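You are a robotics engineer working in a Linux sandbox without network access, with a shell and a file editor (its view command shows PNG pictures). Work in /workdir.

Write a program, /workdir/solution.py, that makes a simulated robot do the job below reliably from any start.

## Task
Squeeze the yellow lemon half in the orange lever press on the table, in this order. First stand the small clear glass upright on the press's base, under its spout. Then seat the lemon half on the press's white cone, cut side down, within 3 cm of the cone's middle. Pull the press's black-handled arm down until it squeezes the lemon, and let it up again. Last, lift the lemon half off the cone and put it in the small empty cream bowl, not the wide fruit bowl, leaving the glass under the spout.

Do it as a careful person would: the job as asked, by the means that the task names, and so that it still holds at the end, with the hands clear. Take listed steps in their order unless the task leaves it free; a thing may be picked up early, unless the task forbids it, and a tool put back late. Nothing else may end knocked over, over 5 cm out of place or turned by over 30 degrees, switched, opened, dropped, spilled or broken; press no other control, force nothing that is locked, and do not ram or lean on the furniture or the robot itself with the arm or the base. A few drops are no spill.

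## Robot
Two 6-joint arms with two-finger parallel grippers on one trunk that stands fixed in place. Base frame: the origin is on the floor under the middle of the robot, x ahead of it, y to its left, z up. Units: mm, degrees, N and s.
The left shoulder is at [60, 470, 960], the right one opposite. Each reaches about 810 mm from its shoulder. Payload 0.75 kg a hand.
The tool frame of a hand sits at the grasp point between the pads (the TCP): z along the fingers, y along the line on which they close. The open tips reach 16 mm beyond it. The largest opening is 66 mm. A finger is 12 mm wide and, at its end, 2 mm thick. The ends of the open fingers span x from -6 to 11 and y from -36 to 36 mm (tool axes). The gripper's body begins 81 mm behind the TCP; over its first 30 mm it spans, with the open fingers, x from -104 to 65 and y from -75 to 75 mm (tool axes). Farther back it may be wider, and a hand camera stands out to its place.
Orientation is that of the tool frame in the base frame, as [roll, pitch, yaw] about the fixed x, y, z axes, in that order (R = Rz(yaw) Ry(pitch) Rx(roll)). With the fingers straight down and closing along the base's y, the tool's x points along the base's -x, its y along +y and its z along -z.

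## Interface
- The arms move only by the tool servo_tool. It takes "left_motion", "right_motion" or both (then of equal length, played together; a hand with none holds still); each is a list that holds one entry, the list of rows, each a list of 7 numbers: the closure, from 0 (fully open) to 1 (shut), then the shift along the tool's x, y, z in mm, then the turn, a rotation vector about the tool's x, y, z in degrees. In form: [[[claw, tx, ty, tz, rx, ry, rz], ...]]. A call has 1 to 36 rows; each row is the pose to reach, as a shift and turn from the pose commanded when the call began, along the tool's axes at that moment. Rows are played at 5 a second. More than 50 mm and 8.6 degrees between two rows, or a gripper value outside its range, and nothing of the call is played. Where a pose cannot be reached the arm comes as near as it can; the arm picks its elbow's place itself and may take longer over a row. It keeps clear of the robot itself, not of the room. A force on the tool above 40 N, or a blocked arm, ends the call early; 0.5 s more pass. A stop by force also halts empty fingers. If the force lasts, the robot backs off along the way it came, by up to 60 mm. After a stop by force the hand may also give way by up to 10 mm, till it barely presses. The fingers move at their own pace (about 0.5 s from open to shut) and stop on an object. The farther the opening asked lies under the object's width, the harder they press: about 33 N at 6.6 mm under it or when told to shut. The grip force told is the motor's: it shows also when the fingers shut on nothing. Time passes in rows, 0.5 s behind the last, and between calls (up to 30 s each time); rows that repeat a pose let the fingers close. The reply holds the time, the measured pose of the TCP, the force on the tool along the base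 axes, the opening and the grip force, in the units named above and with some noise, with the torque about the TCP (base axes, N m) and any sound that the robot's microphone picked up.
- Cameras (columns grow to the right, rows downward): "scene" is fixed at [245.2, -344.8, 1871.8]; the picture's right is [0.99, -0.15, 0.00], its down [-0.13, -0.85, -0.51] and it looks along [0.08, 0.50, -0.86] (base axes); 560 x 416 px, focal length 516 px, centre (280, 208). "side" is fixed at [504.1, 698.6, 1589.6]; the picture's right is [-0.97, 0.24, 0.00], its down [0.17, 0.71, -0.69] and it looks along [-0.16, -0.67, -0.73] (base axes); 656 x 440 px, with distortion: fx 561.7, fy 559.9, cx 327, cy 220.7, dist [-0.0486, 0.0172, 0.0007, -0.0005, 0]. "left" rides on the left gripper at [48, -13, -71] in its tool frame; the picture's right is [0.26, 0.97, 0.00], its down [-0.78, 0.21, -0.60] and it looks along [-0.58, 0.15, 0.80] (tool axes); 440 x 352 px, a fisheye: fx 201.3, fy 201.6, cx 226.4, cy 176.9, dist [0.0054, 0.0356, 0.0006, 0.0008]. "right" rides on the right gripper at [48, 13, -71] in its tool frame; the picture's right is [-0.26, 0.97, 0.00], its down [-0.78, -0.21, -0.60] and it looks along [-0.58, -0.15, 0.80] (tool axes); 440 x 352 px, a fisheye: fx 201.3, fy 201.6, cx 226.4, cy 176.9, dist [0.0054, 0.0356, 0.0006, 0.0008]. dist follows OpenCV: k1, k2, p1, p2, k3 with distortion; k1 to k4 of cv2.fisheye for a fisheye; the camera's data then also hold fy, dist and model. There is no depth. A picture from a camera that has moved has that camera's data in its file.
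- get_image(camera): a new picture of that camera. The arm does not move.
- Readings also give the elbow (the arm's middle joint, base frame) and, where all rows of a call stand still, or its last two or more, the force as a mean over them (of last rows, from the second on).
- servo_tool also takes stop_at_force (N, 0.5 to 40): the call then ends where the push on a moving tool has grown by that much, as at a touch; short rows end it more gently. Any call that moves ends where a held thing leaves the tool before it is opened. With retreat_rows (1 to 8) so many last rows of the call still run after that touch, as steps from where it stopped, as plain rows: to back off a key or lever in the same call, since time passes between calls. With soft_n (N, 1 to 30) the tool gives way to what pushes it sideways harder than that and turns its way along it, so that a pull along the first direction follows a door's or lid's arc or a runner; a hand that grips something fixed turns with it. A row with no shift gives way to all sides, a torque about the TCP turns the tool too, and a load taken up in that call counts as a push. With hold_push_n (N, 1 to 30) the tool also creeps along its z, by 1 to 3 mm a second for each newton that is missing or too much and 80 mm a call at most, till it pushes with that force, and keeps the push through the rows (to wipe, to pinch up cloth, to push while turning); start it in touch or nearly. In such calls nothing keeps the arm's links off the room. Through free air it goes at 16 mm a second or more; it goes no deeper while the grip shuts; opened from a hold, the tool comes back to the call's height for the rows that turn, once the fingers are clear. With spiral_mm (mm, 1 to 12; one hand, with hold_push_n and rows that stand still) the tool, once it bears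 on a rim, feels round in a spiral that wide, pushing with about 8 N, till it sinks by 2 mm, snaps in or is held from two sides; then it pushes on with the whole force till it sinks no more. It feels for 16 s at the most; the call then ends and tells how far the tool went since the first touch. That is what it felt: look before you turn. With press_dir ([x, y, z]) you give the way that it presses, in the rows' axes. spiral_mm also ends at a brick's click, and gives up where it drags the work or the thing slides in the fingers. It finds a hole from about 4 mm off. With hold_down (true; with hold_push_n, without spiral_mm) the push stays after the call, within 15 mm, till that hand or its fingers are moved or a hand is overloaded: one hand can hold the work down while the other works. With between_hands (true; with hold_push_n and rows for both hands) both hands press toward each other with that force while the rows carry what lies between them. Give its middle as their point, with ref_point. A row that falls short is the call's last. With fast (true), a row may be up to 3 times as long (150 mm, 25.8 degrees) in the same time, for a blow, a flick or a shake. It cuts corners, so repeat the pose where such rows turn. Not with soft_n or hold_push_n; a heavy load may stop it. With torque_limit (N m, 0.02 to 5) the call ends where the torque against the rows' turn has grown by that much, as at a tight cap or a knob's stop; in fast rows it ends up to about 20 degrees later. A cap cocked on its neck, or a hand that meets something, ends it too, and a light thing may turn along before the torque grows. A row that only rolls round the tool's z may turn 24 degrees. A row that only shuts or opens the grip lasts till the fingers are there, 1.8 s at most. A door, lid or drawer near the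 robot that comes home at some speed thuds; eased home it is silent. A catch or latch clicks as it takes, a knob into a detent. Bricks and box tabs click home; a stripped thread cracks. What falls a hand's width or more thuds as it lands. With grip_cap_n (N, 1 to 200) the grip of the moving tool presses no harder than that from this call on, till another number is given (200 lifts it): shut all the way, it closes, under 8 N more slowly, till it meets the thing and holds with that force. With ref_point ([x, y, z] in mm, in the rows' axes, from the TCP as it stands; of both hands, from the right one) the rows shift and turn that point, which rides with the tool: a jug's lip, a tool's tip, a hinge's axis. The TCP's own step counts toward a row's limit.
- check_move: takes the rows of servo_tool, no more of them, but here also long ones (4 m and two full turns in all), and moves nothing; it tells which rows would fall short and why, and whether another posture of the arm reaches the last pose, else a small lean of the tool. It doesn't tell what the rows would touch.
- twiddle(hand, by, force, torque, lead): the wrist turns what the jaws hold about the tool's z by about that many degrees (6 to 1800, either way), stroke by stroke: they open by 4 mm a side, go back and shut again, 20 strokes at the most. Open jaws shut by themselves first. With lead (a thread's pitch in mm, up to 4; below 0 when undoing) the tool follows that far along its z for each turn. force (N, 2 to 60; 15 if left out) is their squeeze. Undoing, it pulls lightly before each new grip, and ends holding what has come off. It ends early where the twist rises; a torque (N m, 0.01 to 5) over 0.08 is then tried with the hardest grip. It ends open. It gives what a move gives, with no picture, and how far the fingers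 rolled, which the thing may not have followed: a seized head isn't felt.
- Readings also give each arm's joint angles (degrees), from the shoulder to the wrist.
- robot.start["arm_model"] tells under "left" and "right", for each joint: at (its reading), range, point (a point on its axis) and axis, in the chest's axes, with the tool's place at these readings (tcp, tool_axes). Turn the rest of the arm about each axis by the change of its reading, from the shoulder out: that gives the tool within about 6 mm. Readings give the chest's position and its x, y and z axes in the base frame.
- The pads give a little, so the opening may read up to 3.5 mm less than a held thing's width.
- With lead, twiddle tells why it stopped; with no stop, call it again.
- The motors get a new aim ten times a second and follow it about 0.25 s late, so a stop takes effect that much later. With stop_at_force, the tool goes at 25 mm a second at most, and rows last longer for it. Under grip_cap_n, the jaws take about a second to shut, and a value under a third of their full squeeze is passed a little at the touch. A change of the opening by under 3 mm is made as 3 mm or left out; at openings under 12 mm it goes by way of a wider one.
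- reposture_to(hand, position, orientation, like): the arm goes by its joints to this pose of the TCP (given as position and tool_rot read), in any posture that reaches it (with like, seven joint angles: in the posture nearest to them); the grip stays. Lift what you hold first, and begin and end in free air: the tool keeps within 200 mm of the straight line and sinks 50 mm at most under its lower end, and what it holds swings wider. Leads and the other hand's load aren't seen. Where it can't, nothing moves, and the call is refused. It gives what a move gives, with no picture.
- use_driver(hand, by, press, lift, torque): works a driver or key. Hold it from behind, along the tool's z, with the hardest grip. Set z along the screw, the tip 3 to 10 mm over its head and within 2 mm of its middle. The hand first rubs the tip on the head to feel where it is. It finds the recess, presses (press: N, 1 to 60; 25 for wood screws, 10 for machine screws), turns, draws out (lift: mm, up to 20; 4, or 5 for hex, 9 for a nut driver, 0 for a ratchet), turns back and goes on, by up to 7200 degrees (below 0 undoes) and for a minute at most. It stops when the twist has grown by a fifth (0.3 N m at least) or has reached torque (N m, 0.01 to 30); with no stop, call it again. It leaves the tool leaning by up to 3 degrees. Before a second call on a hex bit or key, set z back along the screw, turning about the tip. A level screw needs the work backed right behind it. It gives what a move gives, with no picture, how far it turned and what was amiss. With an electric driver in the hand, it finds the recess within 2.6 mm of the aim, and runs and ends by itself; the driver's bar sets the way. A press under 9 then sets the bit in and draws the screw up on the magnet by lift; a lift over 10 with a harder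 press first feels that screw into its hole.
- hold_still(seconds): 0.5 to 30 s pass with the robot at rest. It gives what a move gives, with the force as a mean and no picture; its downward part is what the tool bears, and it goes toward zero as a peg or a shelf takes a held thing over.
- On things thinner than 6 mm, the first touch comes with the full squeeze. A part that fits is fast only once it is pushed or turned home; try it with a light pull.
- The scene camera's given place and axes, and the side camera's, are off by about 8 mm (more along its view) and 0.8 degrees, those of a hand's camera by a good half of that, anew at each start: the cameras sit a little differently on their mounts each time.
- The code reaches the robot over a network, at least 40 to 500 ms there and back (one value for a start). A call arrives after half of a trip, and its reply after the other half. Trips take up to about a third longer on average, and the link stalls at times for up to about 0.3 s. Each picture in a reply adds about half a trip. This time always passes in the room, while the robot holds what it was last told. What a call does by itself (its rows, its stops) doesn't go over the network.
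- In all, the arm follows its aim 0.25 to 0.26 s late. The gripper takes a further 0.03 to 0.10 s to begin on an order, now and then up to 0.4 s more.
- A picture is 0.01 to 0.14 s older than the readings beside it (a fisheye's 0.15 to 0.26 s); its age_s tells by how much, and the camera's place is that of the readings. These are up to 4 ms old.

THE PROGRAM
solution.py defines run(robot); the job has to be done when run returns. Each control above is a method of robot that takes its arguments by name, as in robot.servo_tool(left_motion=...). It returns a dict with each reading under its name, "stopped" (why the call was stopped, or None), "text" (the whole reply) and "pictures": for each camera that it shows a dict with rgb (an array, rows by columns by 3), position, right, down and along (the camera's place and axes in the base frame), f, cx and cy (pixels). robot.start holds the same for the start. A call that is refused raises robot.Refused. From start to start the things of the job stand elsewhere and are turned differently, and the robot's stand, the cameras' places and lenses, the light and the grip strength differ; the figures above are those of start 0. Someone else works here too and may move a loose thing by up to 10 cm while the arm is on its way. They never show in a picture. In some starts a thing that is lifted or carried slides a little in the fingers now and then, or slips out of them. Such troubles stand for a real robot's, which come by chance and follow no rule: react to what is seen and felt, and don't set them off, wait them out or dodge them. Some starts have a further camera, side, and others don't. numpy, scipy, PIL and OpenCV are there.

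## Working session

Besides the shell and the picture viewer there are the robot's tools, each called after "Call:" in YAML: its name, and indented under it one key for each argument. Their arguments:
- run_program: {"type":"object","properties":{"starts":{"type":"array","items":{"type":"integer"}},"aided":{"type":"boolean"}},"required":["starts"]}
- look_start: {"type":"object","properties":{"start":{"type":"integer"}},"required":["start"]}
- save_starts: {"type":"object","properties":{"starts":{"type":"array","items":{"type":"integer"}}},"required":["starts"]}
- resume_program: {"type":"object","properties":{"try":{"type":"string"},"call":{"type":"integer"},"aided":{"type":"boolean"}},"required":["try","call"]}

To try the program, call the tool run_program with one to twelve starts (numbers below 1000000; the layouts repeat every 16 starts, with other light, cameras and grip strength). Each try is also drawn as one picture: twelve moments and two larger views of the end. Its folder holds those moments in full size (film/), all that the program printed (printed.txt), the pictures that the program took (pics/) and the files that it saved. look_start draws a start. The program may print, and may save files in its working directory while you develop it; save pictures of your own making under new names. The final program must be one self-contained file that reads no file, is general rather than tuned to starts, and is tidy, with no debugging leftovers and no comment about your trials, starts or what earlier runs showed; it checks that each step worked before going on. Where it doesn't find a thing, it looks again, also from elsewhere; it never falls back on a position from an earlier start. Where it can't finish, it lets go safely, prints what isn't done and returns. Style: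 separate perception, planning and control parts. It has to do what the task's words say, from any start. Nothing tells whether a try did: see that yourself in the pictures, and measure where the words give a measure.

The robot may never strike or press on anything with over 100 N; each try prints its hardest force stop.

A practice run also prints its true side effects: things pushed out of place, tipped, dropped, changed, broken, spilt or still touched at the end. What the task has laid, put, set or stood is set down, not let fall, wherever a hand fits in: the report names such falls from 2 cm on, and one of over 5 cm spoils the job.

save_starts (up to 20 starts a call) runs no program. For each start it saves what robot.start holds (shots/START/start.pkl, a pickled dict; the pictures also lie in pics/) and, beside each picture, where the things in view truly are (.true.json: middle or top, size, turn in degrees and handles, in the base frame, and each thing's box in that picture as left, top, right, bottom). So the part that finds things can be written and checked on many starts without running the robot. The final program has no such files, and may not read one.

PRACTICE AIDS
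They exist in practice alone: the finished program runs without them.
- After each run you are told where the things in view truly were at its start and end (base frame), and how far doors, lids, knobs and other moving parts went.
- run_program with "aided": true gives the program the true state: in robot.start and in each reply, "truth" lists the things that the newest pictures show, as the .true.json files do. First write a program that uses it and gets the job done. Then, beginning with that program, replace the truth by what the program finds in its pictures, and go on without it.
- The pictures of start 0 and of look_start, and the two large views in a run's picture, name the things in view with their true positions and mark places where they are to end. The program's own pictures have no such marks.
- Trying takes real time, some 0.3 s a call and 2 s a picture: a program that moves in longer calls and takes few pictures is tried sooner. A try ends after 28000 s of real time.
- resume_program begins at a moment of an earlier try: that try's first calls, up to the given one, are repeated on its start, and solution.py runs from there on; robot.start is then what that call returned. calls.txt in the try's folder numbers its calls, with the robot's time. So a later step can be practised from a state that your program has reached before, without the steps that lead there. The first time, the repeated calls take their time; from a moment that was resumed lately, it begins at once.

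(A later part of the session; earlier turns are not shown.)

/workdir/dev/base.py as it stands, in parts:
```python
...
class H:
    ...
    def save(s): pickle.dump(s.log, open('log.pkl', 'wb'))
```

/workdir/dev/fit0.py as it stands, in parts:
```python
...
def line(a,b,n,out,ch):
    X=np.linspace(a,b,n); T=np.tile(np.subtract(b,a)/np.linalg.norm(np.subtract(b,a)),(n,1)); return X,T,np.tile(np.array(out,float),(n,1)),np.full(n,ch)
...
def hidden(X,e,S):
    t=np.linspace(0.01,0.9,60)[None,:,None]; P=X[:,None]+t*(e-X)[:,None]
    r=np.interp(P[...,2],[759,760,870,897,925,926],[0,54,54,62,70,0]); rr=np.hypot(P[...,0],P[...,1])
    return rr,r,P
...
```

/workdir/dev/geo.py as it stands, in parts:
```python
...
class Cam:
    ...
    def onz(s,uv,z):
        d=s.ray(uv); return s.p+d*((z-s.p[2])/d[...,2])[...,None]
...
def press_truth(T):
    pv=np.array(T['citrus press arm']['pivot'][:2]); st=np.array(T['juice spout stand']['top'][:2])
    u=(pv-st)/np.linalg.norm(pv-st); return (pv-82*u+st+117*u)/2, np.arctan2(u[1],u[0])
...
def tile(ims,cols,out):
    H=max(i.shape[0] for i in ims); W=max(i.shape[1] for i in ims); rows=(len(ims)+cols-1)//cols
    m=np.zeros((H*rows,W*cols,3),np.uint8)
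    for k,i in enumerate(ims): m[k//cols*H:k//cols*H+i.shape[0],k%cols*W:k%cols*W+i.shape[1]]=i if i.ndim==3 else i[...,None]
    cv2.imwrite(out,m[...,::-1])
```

Call:
run_program:
  starts: [1,13,24]
  aided: true

```text
start 1: the program ran to its end; ended at 201 s after 126 calls; force stops 0; side effects: none; picture: runs/004_start1/film.png
truly, at the start (base frame, mm): juice glass middle [481.0, 16.0, 790.0], turned -41.0 degrees; juice spout stand top [423.0, 150.0, 760.0], turned -90.0 degrees; lemon half middle [307.0, -32.0, 763.0], turned -4.0 degrees; citrus press middle [501.0, 150.0, 858.0], turned -90.0 degrees; citrus press arm middle [578.0, 150.0, 1098.0], turned to -0.0 degrees (shut 0.0, open 78.0); dessert bowl middle [385.0, 321.0, 771.0], turned -103.0 degrees; carrot baby food jar lid middle [380.0, 560.0, 808.0], turned -90.0 degrees; carrot baby food jar middle [380.0, 560.0, 778.0], turned -90.0 degrees; toddler spoon middle [380.0, 450.0, 748.0], turned 102.0 degrees
truly, at the end (base frame, mm): juice glass middle [481.0, 16.0, 790.0], turned -41.0 degrees; juice spout stand top [423.0, 150.0, 760.0], turned -90.0 degrees; lemon half middle [307.0, -32.0, 763.0], turned -4.0 degrees; citrus press middle [501.0, 150.0, 858.0], turned -90.0 degrees; citrus press arm middle [578.0, 150.0, 1098.0], turned to -0.0 degrees (shut 0.0, open 78.0); dessert bowl middle [385.0, 321.0, 771.0], turned -103.0 degrees; toddler spoon middle [380.0, 450.0, 748.0], turned 102.0 degrees; reamer cone middle [540.0, 150.0, 914.0], slid to -0.0 (shut 0.0, open 4.0); carrot baby food jar lid middle [380.0, 560.0, 808.0], turned -90.0 degrees; carrot baby food jar middle [380.0, 560.0, 778.0], turned -90.0 degrees; apple middle [676.0,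 400.0, 784.0], turned 90.0 degrees; fruit bowl middle [680.0, 400.0, 773.0], turned 90.0 degrees; citrus press cord middle [661.0, 159.0, 760.0]; citrus press plug middle [740.0, 180.0, 759.0], turned -91.0 degrees
truly, parts that move: citrus press arm turns from 0 (shut) to 78 (open) degrees: -0 at the start, -0 to -0 on the way, -0 at the end; reamer cone slides from 0 (shut) to 4 (open) mm: -0 at the start, -0 to -0 on the way, -0 at the end

start 13: the program ran to its end; ended at 166 s after 126 calls; force stops 0; side effects: none; picture: runs/004_start13/film.png
truly, at the start (base frame, mm): juice glass middle [463.0, 0.0, 790.0], turned -158.0 degrees; juice spout stand top [423.0, 150.0, 760.0], turned -90.0 degrees; lemon half middle [286.0, 29.0, 763.0], turned 90.0 degrees; citrus press middle [501.0, 150.0, 858.0], turned -90.0 degrees; citrus press arm middle [578.0, 150.0, 1098.0], turned to -0.0 degrees (shut 0.0, open 78.0); dessert bowl middle [436.0, 313.0, 771.0], turned 179.0 degrees; carrot baby food jar lid middle [380.0, 560.0, 808.0], turned -90.0 degrees; carrot baby food jar middle [380.0, 560.0, 778.0], turned -90.0 degrees; toddler spoon middle [380.0, 450.0, 748.0], turned 102.0 degrees
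truly, at the end (base frame, mm): juice glass middle [463.0, 0.0, 790.0], turned -158.0 degrees; juice spout stand top [423.0, 150.0, 760.0], turned -90.0 degrees; lemon half middle [286.0, 29.0, 763.0], turned 90.0 degrees; citrus press middle [501.0, 150.0, 858.0], turned -90.0 degrees; citrus press arm middle [578.0, 150.0, 1098.0], turned to -0.0 degrees (shut 0.0, open 78.0); dessert bowl middle [436.0, 313.0, 771.0], turned 179.0 degrees; toddler spoon middle [380.0, 450.0, 748.0], turned 102.0 degrees; reamer cone middle [540.0, 150.0, 914.0], slid to -0.0 (shut 0.0, open 4.0); carrot baby food jar lid middle [380.0, 560.0, 808.0], turned -90.0 degrees; carrot baby food jar middle [380.0, 560.0, 778.0], turned -90.0 degrees; apple middle [676.0, 400.0, 784.0], turned 90.0 degrees; fruit bowl middle [680.0, 400.0, 773.0], turned 90.0 degrees; citrus press cord middle [661.0, 159.0, 760.0]; citrus press plug middle [740.0, 180.0, 759.0], turned -91.0 degrees
truly, parts that move: citrus press arm turns from 0 (shut) to 78 (open) degrees: -0 at the start, -0 to -0 on the way, -0 at the end; reamer cone slides from 0 (shut) to 4 (open) mm: -0 at the start, -0 to -0 on the way, -0 at the end

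start 24: the program ran to its end; ended at 156 s after 126 calls; force stops 0; side effects: none; picture: runs/004_start24/film.png
truly, at the start (base frame, mm): juice glass middle [441.0, -23.0, 790.0], turned -22.0 degrees; juice spout stand top [423.0, 150.0, 760.0], turned -90.0 degrees; lemon half middle [339.0, -33.0, 763.0], turned -77.0 degrees; citrus press middle [501.0, 150.0, 858.0], turned -90.0 degrees; citrus press arm middle [578.0, 150.0, 1098.0], turned to -0.0 degrees (shut 0.0, open 78.0); dessert bowl middle [440.0, 315.0, 771.0], turned -70.0 degrees; carrot baby food jar lid middle [380.0, 560.0, 808.0], turned -90.0 degrees; carrot baby food jar middle [380.0, 560.0, 778.0], turned -90.0 degrees; toddler spoon middle [380.0, 450.0, 748.0], turned 102.0 degrees
truly, at the end (base frame, mm): juice glass middle [441.0, -23.0, 790.0], turned -22.0 degrees; juice spout stand top [423.0, 150.0, 760.0], turned -90.0 degrees; lemon half middle [339.0, -33.0, 763.0], turned -77.0 degrees; citrus press middle [501.0, 150.0, 858.0], turned -90.0 degrees; citrus press arm middle [578.0, 150.0, 1098.0], turned to -0.0 degrees (shut 0.0, open 78.0); dessert bowl middle [440.0, 315.0, 771.0], turned -70.0 degrees; reamer cone middle [540.0, 150.0, 914.0], slid to -0.0 (shut 0.0, open 4.0); toddler spoon middle [380.0, 450.0, 748.0], turned 102.0 degrees; carrot baby food jar lid middle [380.0, 560.0, 808.0], turned -90.0 degrees; left table drawer middle [451.0, 375.0, 665.0], slid to 0.0 (shut 0.0, open 260.0); carrot baby food jar middle [380.0, 560.0, 778.0], turned -90.0 degrees; apple middle [676.0, 400.0, 784.0], turned 90.0 degrees; fruit bowl middle [680.0, 400.0, 773.0], turned 90.0 degrees; citrus press cord middle [661.0, 159.0,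 760.0]; citrus press plug middle [740.0, 180.0, 759.0], turned -91.0 degrees; right table drawer middle [451.0, -35.0, 665.0], slid to 0.0 (shut 0.0, open 260.0)
truly, parts that move: citrus press arm turns from 0 (shut) to 78 (open) degrees: -0 at the start, -0 to -0 on the way, -0 at the end; reamer cone slides from 0 (shut) to 4 (open) mm: -0 at the start, -0 to -0 on the way, -0 at the end; left table drawer slides from 0 (shut) to 260 (open) mm: 0 at the start, 0 to 0 on the way, 0 at the end; right table drawer slides from 0 (shut) to 260 (open) mm: 0 at the start, 0 to 0 on the way, 0 at the end
```

```bash
cd /workdir/dev; cat > t6.py <<'E'
from geo import *
from scipy.optimize import least_squares
from PIL import Image, ImageDraw
def fk(m,q):
    R=np.eye(3); t=np.zeros(3)
    for j in (0,1,3,4,5,6):
        a=np.array(m['axis'][j]); a/=np.linalg.norm(a); p=np.array(m['point'][j]); Q=Rot.from_rotvec(a*np.radians(q[j]-m['at'][j])).as_matrix()
        t=t+R@(p-Q@p); R=R@Q
    return R@m['tcp']+t+[0,0,960],R@np.array(m['tool_axes']).T
J=[0,1,3,4,5,6]
def ik(m,p,R,q0):
    def f(x):
        q=np.zeros(7); q[J]=x; a,A=fk(m,q); return np.r_[a-p,200*Rot.from_matrix(A@R.T).as_rotvec()]
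    q=np.zeros(7); q[J]=least_squares(f,np.array(q0)[J],method='lm').x; return q
pl=[]
for run in ('004_start1','004_start13','004_start24'):
    st,rec=pickle.load(open(f'../runs/{run}/rec.pkl','rb')); m=st['arm_model']['left']
    p=np.array([300,470,1160.]); R=np.diag([-1.,1,-1]); O=[];D=[];Qs=[];E=[];prev=np.array(st['left_joint angles'])
    for k,r in rec:
        row=k['left_motion'][0][-1]; p=p+R@row[1:4]; R=R@Rot.from_rotvec(np.radians(row[4:])).as_matrix()
        qm=np.array(r['left_joint angles']); pm=np.array(r['left_position']); Rm=Rot.from_euler('xyz',r['left_tool_rot'],degrees=True).as_matrix()
        qi=ik(m,pm,Rm,qm); E.append(fk(m,qm)[0]-pm); qc=ik(m,p,R,qm); O.append((qc-qi)[J]); D.append((qi-prev)[J]); prev=qi; Qs.append(qm[J])
    O=np.array(O);D=np.array(D); print(run,'fk err',np.abs(E).max(0),np.std(E,0))
    for j in range(6): print(j,'up',np.percentile(O[D[:,j]>0.5,j],[10,50,90]).round(2).tolist(),'down',np.percentile(O[D[:,j]<-0.5,j],[10,50,90]).round(2).tolist())
    pl.append((O,D)); pickle.dump((O,D,Qs),open(f'{run}.fr','wb'))
im=Image.new('RGB',(1500,1000),'white'); d=ImageDraw.Draw(im)
for i,(O,D) in enumerate(pl[:2]):
    for j in range(6):
        x0,y0=(j%3)*500+250,(j//3)*250+125+500*i; d.line([x0-240,y0,x0+240,y0],'gray'); d.line([x0,y0-120,x0,y0+120],'gray')
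        for k in range(len(O)): x=x0+np.clip(D[k,j],-3,3)*75; y=y0-O[k,j]*50; d.ellipse([x-2,y-2,x+2,y+2],['red','green','blue','black','orange','purple','cyan'][k//18])
im.save('../v/m.png')
E
python3 t6.py
```

```text
004_start1 fk err [0.7 0.5 0.8] [0.3 0.2 0.3]
0 up [-0.0, 0.18, 0.31] down [-0.48, -0.21, -0.03]
1 up [0.0, 0.16, 0.37] down [-2.06, -1.47, -1.09]
2 up [-0.09, 0.08, 0.22] down [-1.16, -0.94, -0.79]
3 up [-0.27, 0.53, 1.89] down [-0.65, -0.03, 0.8]
4 up [-0.12, 0.15, 0.41] down [-0.64, -0.39, -0.07]
5 up [-0.4, 0.27, 1.0] down [-1.29, -0.28, 0.64]
004_start13 fk err [0.6 0.6 0.7] [0.3 0.2 0.3]
0 up [-0.03, 0.18, 0.38] down [-0.39, -0.19, 0.03]
1 up [0.07, 0.17, 0.36] down [-1.82, -1.5, -1.0]
2 up [-0.14, 0.05, 0.25] down [-0.92, -0.79, -0.63]
3 up [-0.36, 0.29, 0.73] down [-1.43, -0.24, 0.75]
4 up [-0.04, 0.15, 0.46] down [-0.63, -0.3, 0.09]
5 up [-0.38, 0.4, 1.72] down [-0.45, -0.1, 0.58]
004_start24 fk err [0.7 0.6 1. ] [0.3 0.2 0.3]
0 up [0.09, 0.28, 0.42] down [-0.46, -0.05, 0.08]
1 up [-0.4, -0.18, 0.05] down [-2.24, -1.73, -1.29]
2 up [0.1, 0.35, 0.57] down [-1.05, -0.7, -0.54]
3 up [-0.3, 0.25, 1.27] down [-1.04, 0.1, 1.54]
4 up [-0.07, 0.24, 0.4] down [-0.68, -0.37, -0.08]
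5 up [-1.24, 0.01, 1.28] down [-1.22, -0.22, 0.62]
```

View /workdir/v/m.png

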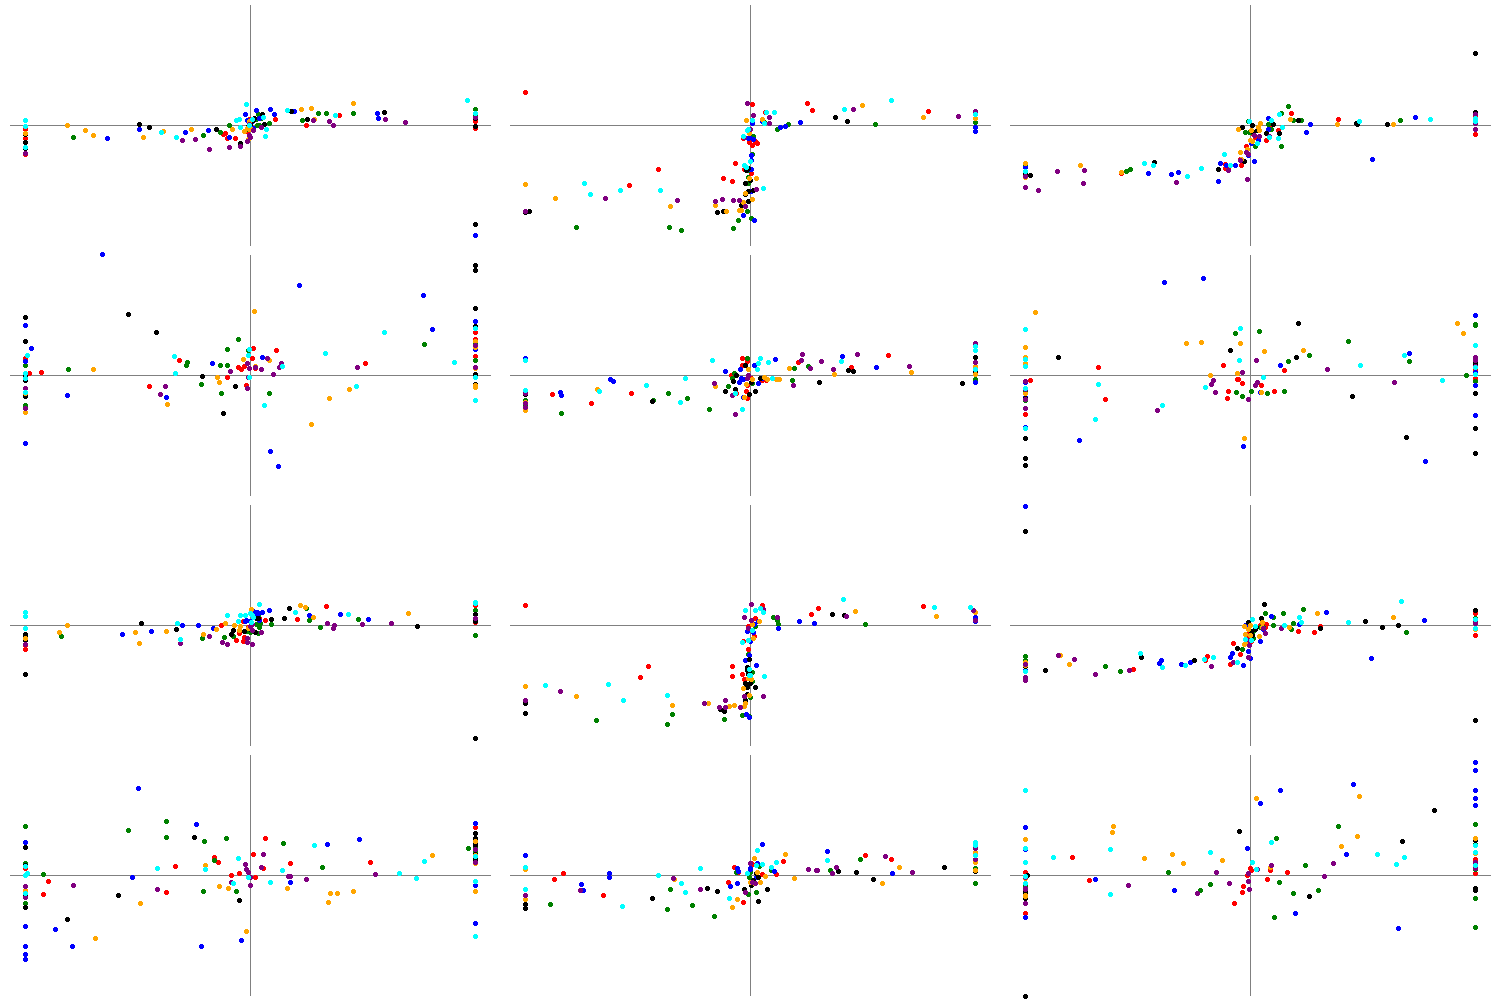

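```bash
mkdir -p /workdir/src; cd /workdir/src; cat > a_head.py <<'E'
"""Squeeze a lemon half in a lever press.

The file has four parts: the shapes of the things, perception, planning and control.
Lengths are in mm and angles in degrees.  The "world" is the base frame, anchored to the press:
whenever a hand's camera sees the press, it tells how far that hand lies from its readings.
"""
import copy
from dataclasses import dataclass, field

import cv2
import numpy as np
from scipy.ndimage import gaussian_filter, gaussian_filter1d, map_coordinates
from scipy.spatial.transform import Rotation

# ======================================================================================
# Shapes and geometry
# ======================================================================================

TABLE_Z = 745.0
UP = np.array([0.0, 0.0, 1.0])

# The press in its own frame: the origin is on the table under the cone, x points to the post.
PLATE_FRONT, PLATE_BACK, PLATE_SIDE, PLATE_TOP = -170.5, 71.0, 69.7, 15.0
FUNNEL_RADIUS, FUNNEL_TOP = 72.0, 172.0
DISC_RADIUS, DISC_TOP, CONE_TOP = 40.3, 169.0, 192.0
POST_FRONT, POST_BACK, POST_SIDE, POST_TOP = 74.3, 90.7, 15.1, 227.0
STAND = np.array([-117.0, 0.0, PLATE_TOP])
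PIVOT = np.array([82.0, 0.0, 231.0])
LEVER_REST = 17.5                      # lean of the raised lever from the vertical
HANDLE_AT, LEVER_LENGTH = 208.0, 241.0

GLASS_HEIGHT, GLASS_RIM, GLASS_FOOT = 90.0, 33.5, 24.0
LEMON_RADIUS, LEMON_HEIGHT = 30.4, 35.5
BOWL_RADIUS, BOWL_HEIGHT, BOWL_FLOOR = 59.4, 51.5, 10.0

FULL_OPENING = 66.0
TIP_REACH = 16.0


def unit(vector):
    return vector / np.linalg.norm(vector, axis=-1, keepdims=True)


def turn(rotation_vector):
    """Rotation matrix of a rotation vector in degrees."""
    return cv2.Rodrigues(np.radians(np.asarray(rotation_vector, float)))[0]


def turn_vector(matrix):
    return np.degrees(Rotation.from_matrix(matrix).as_rotvec())


def heading(azimuth):
    return np.array([np.cos(np.radians(azimuth)), np.sin(np.radians(azimuth)), 0.0])


def azimuth_of(vector):
    return np.degrees(np.arctan2(vector[1], vector[0]))


@dataclass
class Pose:
    position: np.ndarray
    axes: np.ndarray = field(default_factory=lambda: np.eye(3))

    def outward(self, points):
        """From this frame to its parent."""
        return np.asarray(points, float) @ self.axes.T + self.position

    def inward(self, points):
        return (np.asarray(points, float) - self.position) @ self.axes

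    def then(self, other):
        return Pose(self.outward(other.position), self.axes @ other.axes)

    def inverse(self):
        return Pose(-self.position @ self.axes, self.axes.T)

    def shifted(self, shift):
        return Pose(self.position + shift, self.axes)

    def nudged(self, nudge):
        """Shifted by nudge[:3] and turned about its own origin by nudge[3:], in parent axes."""
        return Pose(self.position + nudge[:3], turn(nudge[3:6]) @ self.axes)

    def toward(self, other, share):
        swing = turn_vector(other.axes @ self.axes.T)
        return self.nudged(share * np.r_[other.position - self.position, swing])


E
cat > b_perc.py <<'E'
# ======================================================================================
# Perception: cameras, outlines and fitting
# ======================================================================================

ORANGE, WHITE, YELLOW, GREY, DARK = range(5)


class Camera:
    """A picture together with the lens and the pose that it was taken with."""

    def __init__(self, picture):
        self.rgb = np.asarray(picture["rgb"]).astype(np.float32)
        left, _, right = np.linalg.svd(np.array([picture[k] for k in ("right", "down", "along")], float).T)
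        self.pose = Pose(np.array(picture["position"], float), left @ right)
        self.focal = np.array([picture["f"], picture.get("fy", picture["f"])], float)
        self.centre = np.array([picture["cx"], picture["cy"]], float)
        self.fisheye = picture.get("model") == "fisheye"
        self.dist = np.r_[np.asarray(picture.get("dist", []), float), np.zeros(5)]
        red, green, blue = np.moveaxis(self.rgb, 2, 0)
        self.channels = np.stack([red - green, 0.5 * blue, 0.7 * (2 * green - red - blue),
                                  300 * (1 - (red - blue) / (red + blue + 20)), -self.rgb.max(2)])
        self.lit = cv2.blur(self.rgb.max(2), (3, 3)) > 24

    def at(self, pose):
        moved = copy.copy(self)
        moved.pose = pose
        return moved

    def project(self, points):
        x, y, z = np.moveaxis(self.pose.inward(points), -1, 0)
        k = self.dist
        if self.fisheye:
            radius = np.hypot(x, y) + 1e-9
            angle = np.minimum(np.arctan2(radius, z), 1.6)
            scale = angle * np.polyval([k[3], k[2], k[1], k[0], 1.0], angle ** 2) / radius
            x, y = x * scale, y * scale
        else:
            x, y = np.clip(x / np.maximum(z, 1.0), -1.5, 1.5), np.clip(y / np.maximum(z, 1.0), -1.5, 1.5)
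            square = x * x + y * y
            scale = np.polyval([k[4], k[1], k[0], 1.0], square)
            x, y = (x * scale + 2 * k[2] * x * y + k[3] * (square + 2 * x * x),
                    y * scale + 2 * k[3] * x * y + k[2] * (square + 2 * y * y))
        return np.stack([x, y], -1) * self.focal + self.centre

    def frames(self, pixels, margin=4):
        """Which pixels lie in the picture, and in the image circle of a fisheye."""
        height, width = self.lit.shape
        inside = np.all((pixels > margin) & (pixels < [width - 1 - margin, height - 1 - margin]), -1)
        if self.fisheye:
            inside &= np.linalg.norm((pixels - self.centre) / self.focal, axis=-1) < 1.08
        return inside

    def look_up(self, image, pixels):
        rows = np.clip(np.rint(pixels[..., 1]).astype(int), 0, image.shape[0] - 1)
        columns = np.clip(np.rint(pixels[..., 0]).astype(int), 0, image.shape[1] - 1)
        return image[rows, columns]


@dataclass
class Outline:
    """Samples of a thing's visible edges; each sample's channel is higher inside than outside."""
    points: np.ndarray
    tangents: np.ndarray
    outwards: np.ndarray
    channels: np.ndarray
    shown: np.ndarray

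    @staticmethod
    def join(parts):
        return Outline(*(np.concatenate([getattr(part, name) for part in parts])
                         for name in ("points", "tangents", "outwards", "channels", "shown")))

    def placed(self, pose):
        return Outline(pose.outward(self.points), self.tangents @ pose.axes.T,
                       self.outwards @ pose.axes.T, self.channels, self.shown.copy())


def straight_edge(start, end, count, outward, channel, shown=True):
    along = unit(np.subtract(end, start, dtype=float))
    return Outline(np.linspace(start, end, count), np.tile(along, (count, 1)),
                   np.tile(np.asarray(outward, float), (count, 1)), np.full(count, channel), np.full(count, shown))


def round_edge(radius, height, count, channel):
    radial = heading_ring(count)
    return Outline(radius * radial + height * UP, np.cross(UP, radial), radial,
                   np.full(count, channel), np.full(count, True))


def heading_ring(count):
    angles = np.arange(count) * 2 * np.pi / count
    return np.c_[np.cos(angles), np.sin(angles), np.zeros(count)]


def cone_flanks(low, high, eye, count, channel):
    """The two silhouette lines of an upright cone between the circles (radius, height)."""
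    radius = low[0] + (high[0] - low[0]) * (eye[2] - low[1]) / (high[1] - low[1])
    ratio = radius / (np.hypot(eye[0], eye[1]) + 1e-6)
    spread = np.degrees(np.arccos(np.clip(ratio, -1, 1)))
    sides = [heading(azimuth_of(eye) + sign * spread) for sign in (-1, 1)]
    return [straight_edge(low[0] * side + low[1] * UP, high[0] * side + high[1] * UP, count, side, channel,
                          abs(ratio) < 0.9) for side in sides]


def facing(outline, eye):
    """Positive where an edge's outward side is turned to the eye."""
    return np.sum(outline.outwards * unit(eye - outline.points), 1)


def press_outline(eye):
    """The press in its own frame, seen from eye."""
    top, side = PLATE_TOP - 1, PLATE_SIDE
    plate = Outline.join([
        straight_edge([PLATE_FRONT, 8 - side, top], [PLATE_FRONT, side - 8, top], 16, [-1, 0, 0], ORANGE),
        straight_edge([PLATE_FRONT + 8, -side, top], [PLATE_BACK - 8, -side, top], 22, [0, -1, 0], ORANGE),
        straight_edge([PLATE_FRONT + 8, side, top], [PLATE_BACK - 8, side, top], 22, [0, 1, 0], ORANGE)])
    plate.shown = np.sum(plate.outwards * (eye - plate.points), 1) < 0.35 * (eye[2] - top)

    body = Outline.join(cone_flanks((60.2, 30.0), (56.4, 120.0), eye, 10, ORANGE))
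    behind = body.points + (body.points - eye) * ((body.points[:, 2] - top) / np.maximum(
        eye[2] - body.points[:, 2], 1.0))[:, None]
    body.shown &= (np.abs(behind[:, 1]) > side) | (behind[:, 0] > PLATE_BACK)

    distance = np.hypot(eye[0], eye[1])
    band = round_edge(63.3, 150.7, 40, ORANGE)
    band.shown = ((band.outwards @ eye > 0.5 * distance) & (np.abs(band.points[:, 1]) > 14)
                  & (eye[2] - 151 < 1.2 * (distance - 66)))
    band.outwards[:] = UP

    disc = round_edge(DISC_RADIUS, DISC_TOP, 40, WHITE)
    slope = (eye[2] - DISC_TOP) / (distance + 1e-6)
    disc.shown = (slope > 0.2) & ((disc.outwards @ eye > -0.3 * distance) | (slope > 0.7))

    post = []
    for sign in (-1, 1):
        x = POST_BACK if sign * eye[1] > POST_SIDE else POST_FRONT
        outward = [1 if x == POST_BACK else -1 if -sign * eye[1] > POST_SIDE else 0, sign, 0]
        post.append(straight_edge([x, sign * POST_SIDE, 180], [x, sign * POST_SIDE, POST_TOP - 7], 8, outward, ORANGE))

    rest = Outline.join([plate, body, band] + post)
    rest.shown &= ~behind_press(rest.points, eye)
    return Outline.join([rest, disc])


def behind_press(points, eye):
    """Which points (in the press's frame) its round body hides from eye."""
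    ray = points[:, None] + np.linspace(0.01, 0.9, 40)[None, :, None] * (eye - points)[:, None]
    radius = np.interp(ray[..., 2], [14, 15, 125, 151, FUNNEL_TOP, FUNNEL_TOP + 1], [0, 54, 54, 61, 71, 0])
    return np.any(np.hypot(ray[..., 0], ray[..., 1]) < radius, 1)


def glass_outline(eye):
    foot, rim = round_edge(GLASS_FOOT, 1.0, 28, GREY), round_edge(GLASS_RIM, GLASS_HEIGHT, 28, GREY)
    foot.shown, rim.shown = facing(foot, eye) > 0.12, facing(rim, eye) < 0.05
    return Outline.join(cone_flanks((GLASS_FOOT + 0.5, 5.0), (GLASS_RIM, GLASS_HEIGHT), eye, 12, GREY) + [foot, rim])


def lemon_outline(eye):
    """Half an ellipsoid standing on its cut face."""
    size = np.array([LEMON_RADIUS, LEMON_RADIUS, LEMON_HEIGHT])
    distance = np.linalg.norm(eye / size)
    toward = eye / size / distance
    across = unit(np.cross(toward, UP) + 1e-9)
    angles = np.arange(36)[:, None] * 2 * np.pi / 36
    radial = across * np.cos(angles) + np.cross(across, toward) * np.sin(angles)
    normals = toward / distance + np.sqrt(max(1 - distance ** -2, 0.0)) * radial
    dome = Outline(normals * size, np.cross(toward, radial), normals, np.full(36, YELLOW), normals[:, 2] > 0.05)
    cut = round_edge(LEMON_RADIUS, 0.5, 36, YELLOW)
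    cut.shown = facing(cut, eye) > 0.08
    cut.outwards = cut.outwards * np.sign(eye[2]) - UP
    cut.shown &= eye[2] > 0
    return Outline.join([dome, cut])


def bowl_outline(eye):
    rim = round_edge(BOWL_RADIUS, BOWL_HEIGHT, 48, WHITE)
    rim.shown = facing(rim, eye) < 0.35
    return rim


def finger_outline(opening):
    """The edges of both fingertips in the tool's frame."""
    edges = []
    for sign in (-1, 1):
        mirror, gap = np.array([1.0, sign, 1.0]), np.array([0.0, opening / 2, 0.0])
        for start, end, count, outward in (([5.0, 0, 16], [-2.0, 0, 16], 5, [0, 0, 1]),
                                           ([-4.0, 0, 13.6], [-6.2, 0, -8], 10, [-1, -1, 0]),
                                           ([7.5, 2.3, 12.9], [11.5, 19.5, -15], 12, [1, 1, 1])):
            edges.append(straight_edge((start + gap) * mirror, (end + gap) * mirror, count, outward * mirror, DARK))
    return Outline.join(edges)


def behind_fingers(points, eye, opening):
    """Which points (in the tool's frame) the fingers hide from eye."""
    length = np.linalg.norm(points - eye, axis=1)[:, None]
    steps = np.minimum(np.arange(20.0, 125.0, 3.0), length)
    x, y, z = np.moveaxis(eye + steps[..., None] * unit(points - eye)[:, None], -1, 0)
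    back, out = TIP_REACH + 1.5 - z, np.abs(y) - opening / 2
    return np.any((back > 0) & (out > -1.5) & (out < np.minimum(3 + 0.62 * back, 40))
                  & (x > -6 - 0.15 * back) & (x < 9 + 0.2 * back), 1)


def behind_ball(points, eye, centre, radius):
    rays = unit(points - eye)
    along = np.clip(rays @ (centre - eye), 0, np.linalg.norm(points - eye, axis=1))
    return np.linalg.norm(eye + along[:, None] * rays - centre, axis=1) < radius


@dataclass
class Fit:
    values: np.ndarray          # the fitted unknowns
    spread: np.ndarray          # their standard deviations
    shown: np.ndarray           # per sample: should be visible
    matched: np.ndarray         # per sample: lies on an edge of the picture
    score: float

    def agrees(self, least, share, part=slice(None)):
        count = self.matched[part].sum()
        return count >= least and count >= share * self.shown[part].sum()


class EdgeFitter:
    """Finds the unknowns that lay a model's outline on the edges of a picture.

    scene(values) gives the camera and the outline; the unknowns are expected near zero, within spread.
    hidden(camera, outline) marks samples that other things cover.
    """

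    def __init__(self, scene, spread, hidden=None):
        self.scene, self.prior, self.hidden = scene, np.asarray(spread, float), hidden

    def _linearise(self, values):
        camera, outline = self.scene(values)
        pixels = camera.project(outline.points)
        along = camera.project(outline.points + outline.tangents) - pixels
        normals = unit(np.c_[-along[:, 1], along[:, 0]] + 1e-9)
        normals *= np.sign(np.sum(normals * (camera.project(outline.points + outline.outwards) - pixels), 1))[:, None]
        shown = outline.shown & camera.frames(pixels)
        if self.hidden is not None:
            shown &= ~self.hidden(camera, outline)
        slopes = []
        for step in 0.05 * np.eye(len(values)):
            moved_camera, moved_outline = self.scene(values + step)
            slopes.append((moved_camera.project(moved_outline.points) - pixels) / 0.05)
        return camera, outline.channels, pixels, normals, shown, np.stack(slopes, -1)

    def _guesses(self, count, tries):
        """The most promising, distinct starting values out of many drawn from the prior."""
        camera, channels, pixels, normals, shown, slopes = self._linearise(np.zeros(len(self.prior)))
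        if shown.sum() < 6:
            return []
        channels, pixels, normals, slopes = channels[shown], pixels[shown], normals[shown], slopes[shown]
        down, right = np.gradient(gaussian_filter(camera.channels, (0, 2.2, 2.2)), axis=(1, 2))
        draws = np.random.default_rng(0).normal(size=(tries, len(self.prior))) * np.linspace(0, 1.5, tries)[:, None] ** 0.5
        moves = np.einsum("nij,kj->kni", slopes, draws * self.prior)
        rows = np.clip(np.rint(pixels[:, 1] + moves[..., 1]).astype(int), 0, down.shape[1] - 1)
        columns = np.clip(np.rint(pixels[:, 0] + moves[..., 0]).astype(int), 0, down.shape[2] - 1)
        drop = -(right[channels, rows, columns] * normals[:, 0] + down[channels, rows, columns] * normals[:, 1])
        drop[(channels == GREY) & ~camera.lit[rows, columns]] = 0
        merit = np.clip(drop, -2, 6).sum(1) - np.sum(draws ** 2, 1)
        guesses = []
        while len(guesses) < count and np.isfinite(merit.max()):
            best = merit.argmax()
            guesses.append(draws[best] * self.prior)
            merit[np.abs(np.sum((moves - moves[best]) * normals, 2)).mean(1) < 2.5] = -np.inf
        return guesses

    @staticmethod
    def _edges(camera, channels, pixels, normals, reach):
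        """How far along its normal each sample finds an edge, and whether it finds one."""
        offsets = np.arange(-reach - 2, reach + 2.1, 0.5)
        line = pixels[:, None] + offsets[None, :, None] * normals[:, None]
        sideways = np.c_[-normals[:, 1], normals[:, 0]][:, None]
        layers = np.repeat(channels[:, None], len(offsets), 1)
        profile = np.mean([map_coordinates(camera.channels, [layers, spot[..., 1], spot[..., 0]], order=1, mode="nearest")
                           for spot in (line - 1.3 * sideways, line, line + 1.3 * sideways)], 0)
        drop = -2 * gaussian_filter1d(profile, 1.6, axis=1, order=1)
        peaks = (drop[:, 4:-4] >= drop[:, 3:-5]) & (drop[:, 4:-4] >= drop[:, 5:-3])
        nearness = np.exp(-0.5 * (offsets[4:-4] / reach) ** 2)
        best = np.argmax(peaks * np.sqrt(np.maximum(drop[:, 4:-4], 0)) * nearness, 1) + 4
        before, peak, after = (drop[np.arange(len(best)), best + k] for k in (-1, 0, 1))
        offset = offsets[best] + 0.5 * np.clip(0.5 * (before - after) / (before - 2 * peak + after - 1e-6), -1, 1)
        found = (peak > 4) & (peak >= before) & (peak >= after)
        inner = camera.look_up(camera.lit, pixels + (offset - 2)[:, None] * normals)
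        return offset, found & (inner | (channels == DARK))

    def _refine(self, values):
        for reach in (7.0, 4.5, 3.0, 2.0, 2.0):
            camera, channels, pixels, normals, shown, slopes = self._linearise(values)
            offset, found = self._edges(camera, channels, pixels, normals, reach)
            design = np.einsum("ni,nij->nj", normals, slopes)
            noise = np.where(channels == GREY, 2.0, 1.0)
            step = np.zeros(len(values))
            for _ in range(5):
                miss = (offset - design @ step) / noise
                weight = (shown & found) / (1 + (miss / (0.3 * reach)) ** 2) / noise ** 2
                information = design.T @ (weight[:, None] * design) + np.diag(self.prior ** -2)
                step = np.linalg.solve(information, design.T @ (weight * offset) - values / self.prior ** 2)
            values = values + step
        matched = shown & found & (np.abs(offset - design @ step) < 0.5 + 0.6 * noise)
        score = matched.sum() - 0.5 * (shown & ~matched).sum() - 0.5 * np.sum((values / self.prior) ** 2)
        return Fit(values, np.sqrt(np.diag(np.linalg.inv(information))), shown, matched, score)

    def solve(self, guesses=3, tries=2500):
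        starts = [np.zeros(len(self.prior))] + self._guesses(guesses, tries)
        return max((self._refine(values) for values in starts), key=lambda fit: fit.score)


def outline_at(shape, pose, camera):
    """The outline of a shape that stands at pose, as the camera sees it."""
    return shape(pose.inward(camera.pose.position)).placed(pose)


E
cat > c_survey.py <<'E'
# ======================================================================================
# Perception: finding the things in a whole picture
# ======================================================================================

class Survey:
    """Searches one picture for the things, on level grids laid over the robot's reach."""

    CELL = 3.0
    XS, YS = np.arange(150.0, 900.0, CELL), np.arange(-650.0, 850.0, CELL)

    def __init__(self, camera, hidden=None):
        self.camera, self.hidden = camera, hidden
        self.grid = np.stack(np.meshgrid(self.XS, self.YS, indexing="ij"), -1)
        colour, seen = self._level(0.0)
        red, green, blue = np.moveaxis(colour, 2, 0)
        saturation = (red - blue) / (red + blue + 20)
        warm = seen & (red > 45) & (saturation > 0.33) & (red - green > 0.35 * (red - blue)) & (green > blue)
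        count, labels, stats, _ = cv2.connectedComponentsWithStats(self._opened(warm, 9).astype(np.uint8))
        self.table = np.zeros(seen.shape, bool)
        self.wood = np.array([140.0, 85.0, 40.0])
        if count > 1:
            areas = stats[1:, cv2.CC_STAT_AREA]
            top = np.isin(labels, 1 + np.flatnonzero(areas > 0.2 * areas.max()))
            hull = cv2.convexHull(np.argwhere(top)[:, ::-1].astype(np.int32))
            self.table = cv2.fillConvexPoly(np.zeros(seen.shape, np.uint8), hull, 1).astype(bool)
            self.wood = np.median(colour[top], 0)

    def _level(self, height):
        """The picture as it falls on the level plane at height above the table."""
        points = np.concatenate([self.grid, np.full(self.grid.shape[:2] + (1,), TABLE_Z + height)], -1)
        pixels = self.camera.project(points).astype(np.float32)
        seen = self.camera.frames(pixels, 1) & (self.camera.pose.inward(points)[..., 2] > 0)
        colour = cv2.remap(self.camera.rgb, pixels[..., 0], pixels[..., 1], cv2.INTER_LINEAR)
        return cv2.GaussianBlur(colour, (0, 0), 0.7), seen

    def _kernel(self, outer, inner=0.0):
        reach = int(outer / self.CELL)
        radius = np.hypot(*np.mgrid[-reach:reach + 1, -reach:reach + 1]) * self.CELL
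        return ((radius <= outer) & (radius >= inner)).astype(np.uint8)

    def _opened(self, mask, radius):
        return cv2.morphologyEx(mask.astype(np.uint8), cv2.MORPH_OPEN, self._kernel(radius)).astype(bool)

    def _share(self, mask, outer, inner=0.0):
        kernel = self._kernel(outer, inner).astype(np.float32)
        return cv2.filter2D(mask.astype(np.float32), -1, kernel / kernel.sum(), borderType=cv2.BORDER_CONSTANT)

    def _peaks(self, merit, least, count=3):
        """Places on or right beside the table where merit peaks, the best first."""
        merit = np.where(self._share(self.table, 30) > 0.15, cv2.GaussianBlur(merit, (0, 0), 1.0), -1.0)
        places = []
        while len(places) < count and merit.max() > least:
            place = self.grid[np.unravel_index(merit.argmax(), merit.shape)]
            places.append(np.r_[place, TABLE_Z])
            merit[np.linalg.norm(self.grid - place, axis=-1) < 45] = -1.0
        return places

    def _pale(self, height):
        colour, seen = self._level(height)
        red, green, blue = np.moveaxis(colour, 2, 0)
        return seen & (green > 0.8 * red) & (blue > 0.45 * red) & (green < 1.12 * red) & (green > 0.9 * self.wood[1])

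    def _orange(self, height):
        colour, seen = self._level(height)
        return seen & (colour[..., 0] - colour[..., 1] > 1.45 * (self.wood[0] - self.wood[1]))

    def _fitted(self, shape, pose, spread):
        """The pose of an upright thing, slid and turned until its outline fits the picture."""
        def moved(values):
            return pose.nudged(np.r_[values[:2], 0, 0, 0, values[2]])
        fit = EdgeFitter(lambda values: (self.camera, outline_at(shape, moved(values), self.camera)),
                         spread, self.hidden).solve(guesses=1, tries=400)
        return moved(fit.values), fit

    def press(self):
        """The white cone in its dark funnel, with the orange plate on one side."""
        pale = self._pale(DISC_TOP)
        bright = self._level(DISC_TOP)[0][..., 2]
        merit = self._share(pale, 36) * np.clip(1 - self._share(bright, 58, 46) / (self._share(bright, 36) + 1), 0, 1)
        plate = self._share(self._orange(PLATE_TOP), 45)
        best = None
        for place in self._peaks(merit, 0.15):
            spots = np.rint((place[:2] + STAND[0] * heading_ring(90)[:, :2] - self.grid[0, 0]) / self.CELL).astype(int)
            cover = plate[tuple(np.clip(spots, 0, np.array(plate.shape) - 1).T)]
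            yaw = 4.0 * gaussian_filter1d(cover, 2, mode="wrap").argmax()
            for lean in (-12, 0, 12):
                pose, fit = self._fitted(press_outline, Pose(place, turn((yaw + lean) * UP)), [5, 5, 8])
                if fit.agrees(35, 0.4) and (best is None or fit.score > best[0]):
                    best = fit.score, pose
        return best and best[1]

    def lemon(self, height=0.0):
        """A round, evenly yellow patch of the lemon's size; height is that of what it lies on."""
        colour, seen = self._level(height + LEMON_HEIGHT / 3)
        red, green, blue = np.moveaxis(colour, 2, 0)
        yellow = seen & (green > 0.76 * red) & (green < 1.12 * red) & (blue < 0.5 * green) & (green > 45)
        places = self._peaks(self._share(yellow, 27) - self._share(yellow, 54, 42), 0.5, 1)
        return places[0] + height * UP if places else None

    def bowl(self):
        """A pale disc of the small bowl's size; the fruit bowl is pale beyond that size too."""
        pale = self._pale(BOWL_HEIGHT)
        merit = self._share(pale, 56, 34) - self._share(pale, 82, 68)
        for place in self._peaks(merit, 0.45):
            pose, fit = self._fitted(bowl_outline, Pose(place), [6, 6, 0.01])
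            if fit.agrees(18, 0.55):
                return pose.position
        return None

    def glasses(self):
        """Places where the wood's colour is veiled in grey over a glass's height, the likeliest first."""
        wood = (self.wood[0] - self.wood[2]) / (self.wood[0] + self.wood[2] + 20)
        inside, around = [], []
        for height, radius in ((5, 22), (45, 26), (85, 30)):
            colour, seen = self._level(height)
            red, green, blue = np.moveaxis(colour, 2, 0)
            saturation = (red - blue) / (red + blue + 20) / wood
            brightness = green / self.wood[1]
            veiled = (seen & (saturation > 0.2) & (red - green > 0.4 * (red - blue)) & (red - green < 0.8 * (red - blue))
                      & (brightness > 0.35) & (brightness < 1.45))
            veil = veiled * np.clip((0.9 - saturation) / 0.15, 0, 1)
            inside.append(self._share(veil, radius))
            around.append(self._share(veil, 70, 52))
        merit = np.mean(inside, 0) - np.mean(around, 0)
        return self._peaks(merit * (self._share(self.table, 40) > 0.8), 0.25)

    def clutter(self):
        """Level places of whatever is not bare wood, as far as it may stand up from the table."""
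        colour, seen = self._level(20.0)
        red, green, blue = np.moveaxis(colour, 2, 0)
        other = seen & self.table & ((red - green < 0.38 * (red - blue)) | (blue > 0.8 * red)) & (colour.max(2) > 50)
        other = self._opened(cv2.morphologyEx(other.astype(np.uint8), cv2.MORPH_CLOSE, self._kernel(6)), 9)
        return self.grid[::3, ::3][other[::3, ::3]]


E
cd ../dev; cat > load.py <<'E'
import glob, sys, types
src=''.join(open(f).read() for f in sorted(glob.glob('/workdir/src/*.py')))
M=types.ModuleType('M'); sys.modules['M']=M; exec(compile(src,'sol','exec'),M.__dict__)
open('/workdir/dev/sol_all.txt','w').write(src)
E
cat > t7.py <<'E'
from geo import start, press_truth, tile
import numpy as np, sys, time
from load import M
for s in map(int,sys.argv[2:]):
    st,T=start(s); t=time.time(); S=M.Survey(M.Camera(st['pictures'][sys.argv[1]])); c,a=press_truth(T)
    p=S.press(); off=np.zeros(2) if p is None else p.position[:2]-c
    f=lambda q,n: None if q is None else (q[:2]-off-T[n]['centre'][:2]).round().astype(int).tolist()
    print(s,'press',None if p is None else (off.round().tolist(),round(float(M.azimuth_of(p.axes[:,0])-np.degrees(a)),1)),'lemon',f(S.lemon(),'lemon half'),'bowl',f(S.bowl(),'dessert bowl'),'glass',[f(g,'juice glass') for g in S.glasses()],round(time.time()-t,1))
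E
python3 t7.py scene $(seq 0 15); python3 t7.py side $(seq 0 15); python3 - <<'E'
from geo import *
for s,uv in ((3,(183,300)),(3,(203,45)),(0,(228,300)),(1,(300,318))):
    st,T=start(s); print(Cam(st['pictures']['scene']).onz(uv,833))
E
```

```text
0 press ([17.0, -1.0], -0.4) lemon [-10, -1] bowl [1, 4] glass [[6, 1], [156, 220], [51, 289]] 3.4
1 press ([-11.0, 12.0], -0.5) lemon [-5, 3] bowl [1, 2] glass [[4, 3], [-260, 87], [133, 108]] 1.9
2 press ([11.0, 14.0], 0.4) lemon [-1, -2] bowl [-2, -2] glass [[8, -1], [-238, -10], [-238, -67]] 1.7
3 press ([-8.0, 6.0], 0.6) lemon [-7, -1] bowl [0, -3] glass [[1, -6], [190, 117], [100, 198]] 1.9
4 press ([22.0, 6.0], 0.7) lemon [-2, -6] bowl [-3, -2] glass [[8, -2], [206, 193], [206, 106]] 3.2
5 press ([2.0, -6.0], 0.1) lemon [-4, 2] bowl [1, -1] glass [[9, -2], [126, 229], [138, 106]] 2.0
6 press ([5.0, -0.0], -0.2) lemon [-6, -2] bowl [-1, 2] glass [[4, -2], [40, 316], [121, 235]] 2.5
7 press ([-11.0, 3.0], -0.5) lemon [-5, -1] bowl [-2, 4] glass [[11, 5], [191, 770], [-13, 752]] 3.0
8 press ([-20.0, 2.0], 0.3) lemon [-1, -1] bowl [-1, -1] glass [[-1, 1], [170, 142], [176, 247]] 1.8
9 press ([-0.0, 26.0], -1.8) lemon [-10, 5] bowl [0, 10] glass [[-8, -5], [133, 205], [40, 286]] 2.8
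10 press ([-11.0, 0.0], 0.3) lemon [-3, -1] bowl [0, -2] glass [[-5, 0], [199, 204], [217, 246]] 2.3
11 press ([13.0, 13.0], -0.2) lemon [-4, -2] bowl [1, 1] glass [[1, 1], [-263, 211], [-260, 115]] 1.9
12 press ([-8.0, -16.0], 0.1) lemon [-6, -3] bowl [1, 3] glass [[6, -5], [153, 214], [282, 109]] 2.4
13 press ([23.0, 17.0], -2.5) lemon [-9, 3] bowl [1, 12] glass [[12, 5], [156, 182], [51, 254]] 2.1
14 press ([-8.0, 2.0], 0.2) lemon [-4, 0] bowl [0, 0] glass [[0, -5], [246, 160], [165, 424]] 1.7
15 press ([5.0, 9.0], 0.1) lemon [-5, -2] bowl [-2, 1] glass [[6, -3], [132, 177], [69, 288]] 2.2
0 press ([-7.0, -6.0], -0.1) lemon [-13, -11] bowl [0, 1] glass [[3, 12], [3, 57], [138, -111]] 2.9
1 press ([-10.0, -3.0], -0.6) lemon [-12, -6] bowl None glass [[261, -417], [-12, 240], [171, -417]] 3.6
2 press ([4.0, -3.0], -0.5) lemon [-9, 9] bowl [-2, 3] glass [[0, -8], [3, -53], [3, 37]] 2.5
3 press ([4.0, -13.0], -0.3) lemon [-10, 12] bowl [0, -3] glass [[-2, -2], [136, 511], [16, -44]] 3.7
4 press ([-8.0, -9.0], -0.1) lemon [-2, 0] bowl [-2, 2] glass [[2, -5], [-112, -179], [14, 40]] 3.7
5 press ([-10.0, 2.0], -0.7) lemon [-4, 0] bowl [0, 4] glass [[3, -1], [189, 224], [36, 32]] 3.6
6 press ([-7.0, -6.0], -1.3) lemon [-12, -8] bowl [-2, 0] glass [[46, 169], [-62, 199], [40, 115]] 2.3
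7 press ([-5.0, 2.0], 0.0) lemon [-2, 0] bowl [1, 0] glass [[-1, 0], [197, 213], [170, 93]] 2.3
8 press ([7.0, -3.0], -0.1) lemon [-7, 1] bowl [-2, 3] glass [[2, -9], [143, 513], [140, 579]] 2.6
9 press ([6.0, 2.0], -0.4) lemon [-4, 2] bowl [3, 0] glass [[-5, 4], [-41, 31], [34, -335]] 1.7
10 press ([-4.0, 13.0], -0.9) lemon [-7, -2] bowl [2, -1] glass [[3, 8], [-162, 557], [-3, -37]] 2.8
11 press ([1.0, -5.0], 0.9) lemon None bowl [-1, -1] glass [[-5, 1], [-5, -44], [94, -335]] 2.0
12 press ([10.0, -1.0], 0.2) lemon [-6, 0] bowl [2, 0] glass [[0, -2], [18, 40], [51, 382]] 2.1
13 press ([9.0, -7.0], 0.2) lemon [-10, -6] bowl [-2, 1] glass [[164, -409], [2, -4], [140, -271]] 3.4
14 press ([-3.0, -8.0], 0.0) lemon [-6, -2] bowl [2, 0] glass [[1, 2], [-5, -43], [250, 56]] 3.0
15 press ([6.0, -5.0], -0.4) lemon [-6, 6] bowl [1, 1] glass [[2, 8], [-16, 329], [95, 305]] 2.6
[170.7  17.  833. ]
[164.5 596.1 833. ]
[196.7  57.4 833. ]
[ 169.1 -129.9  833. ]
```

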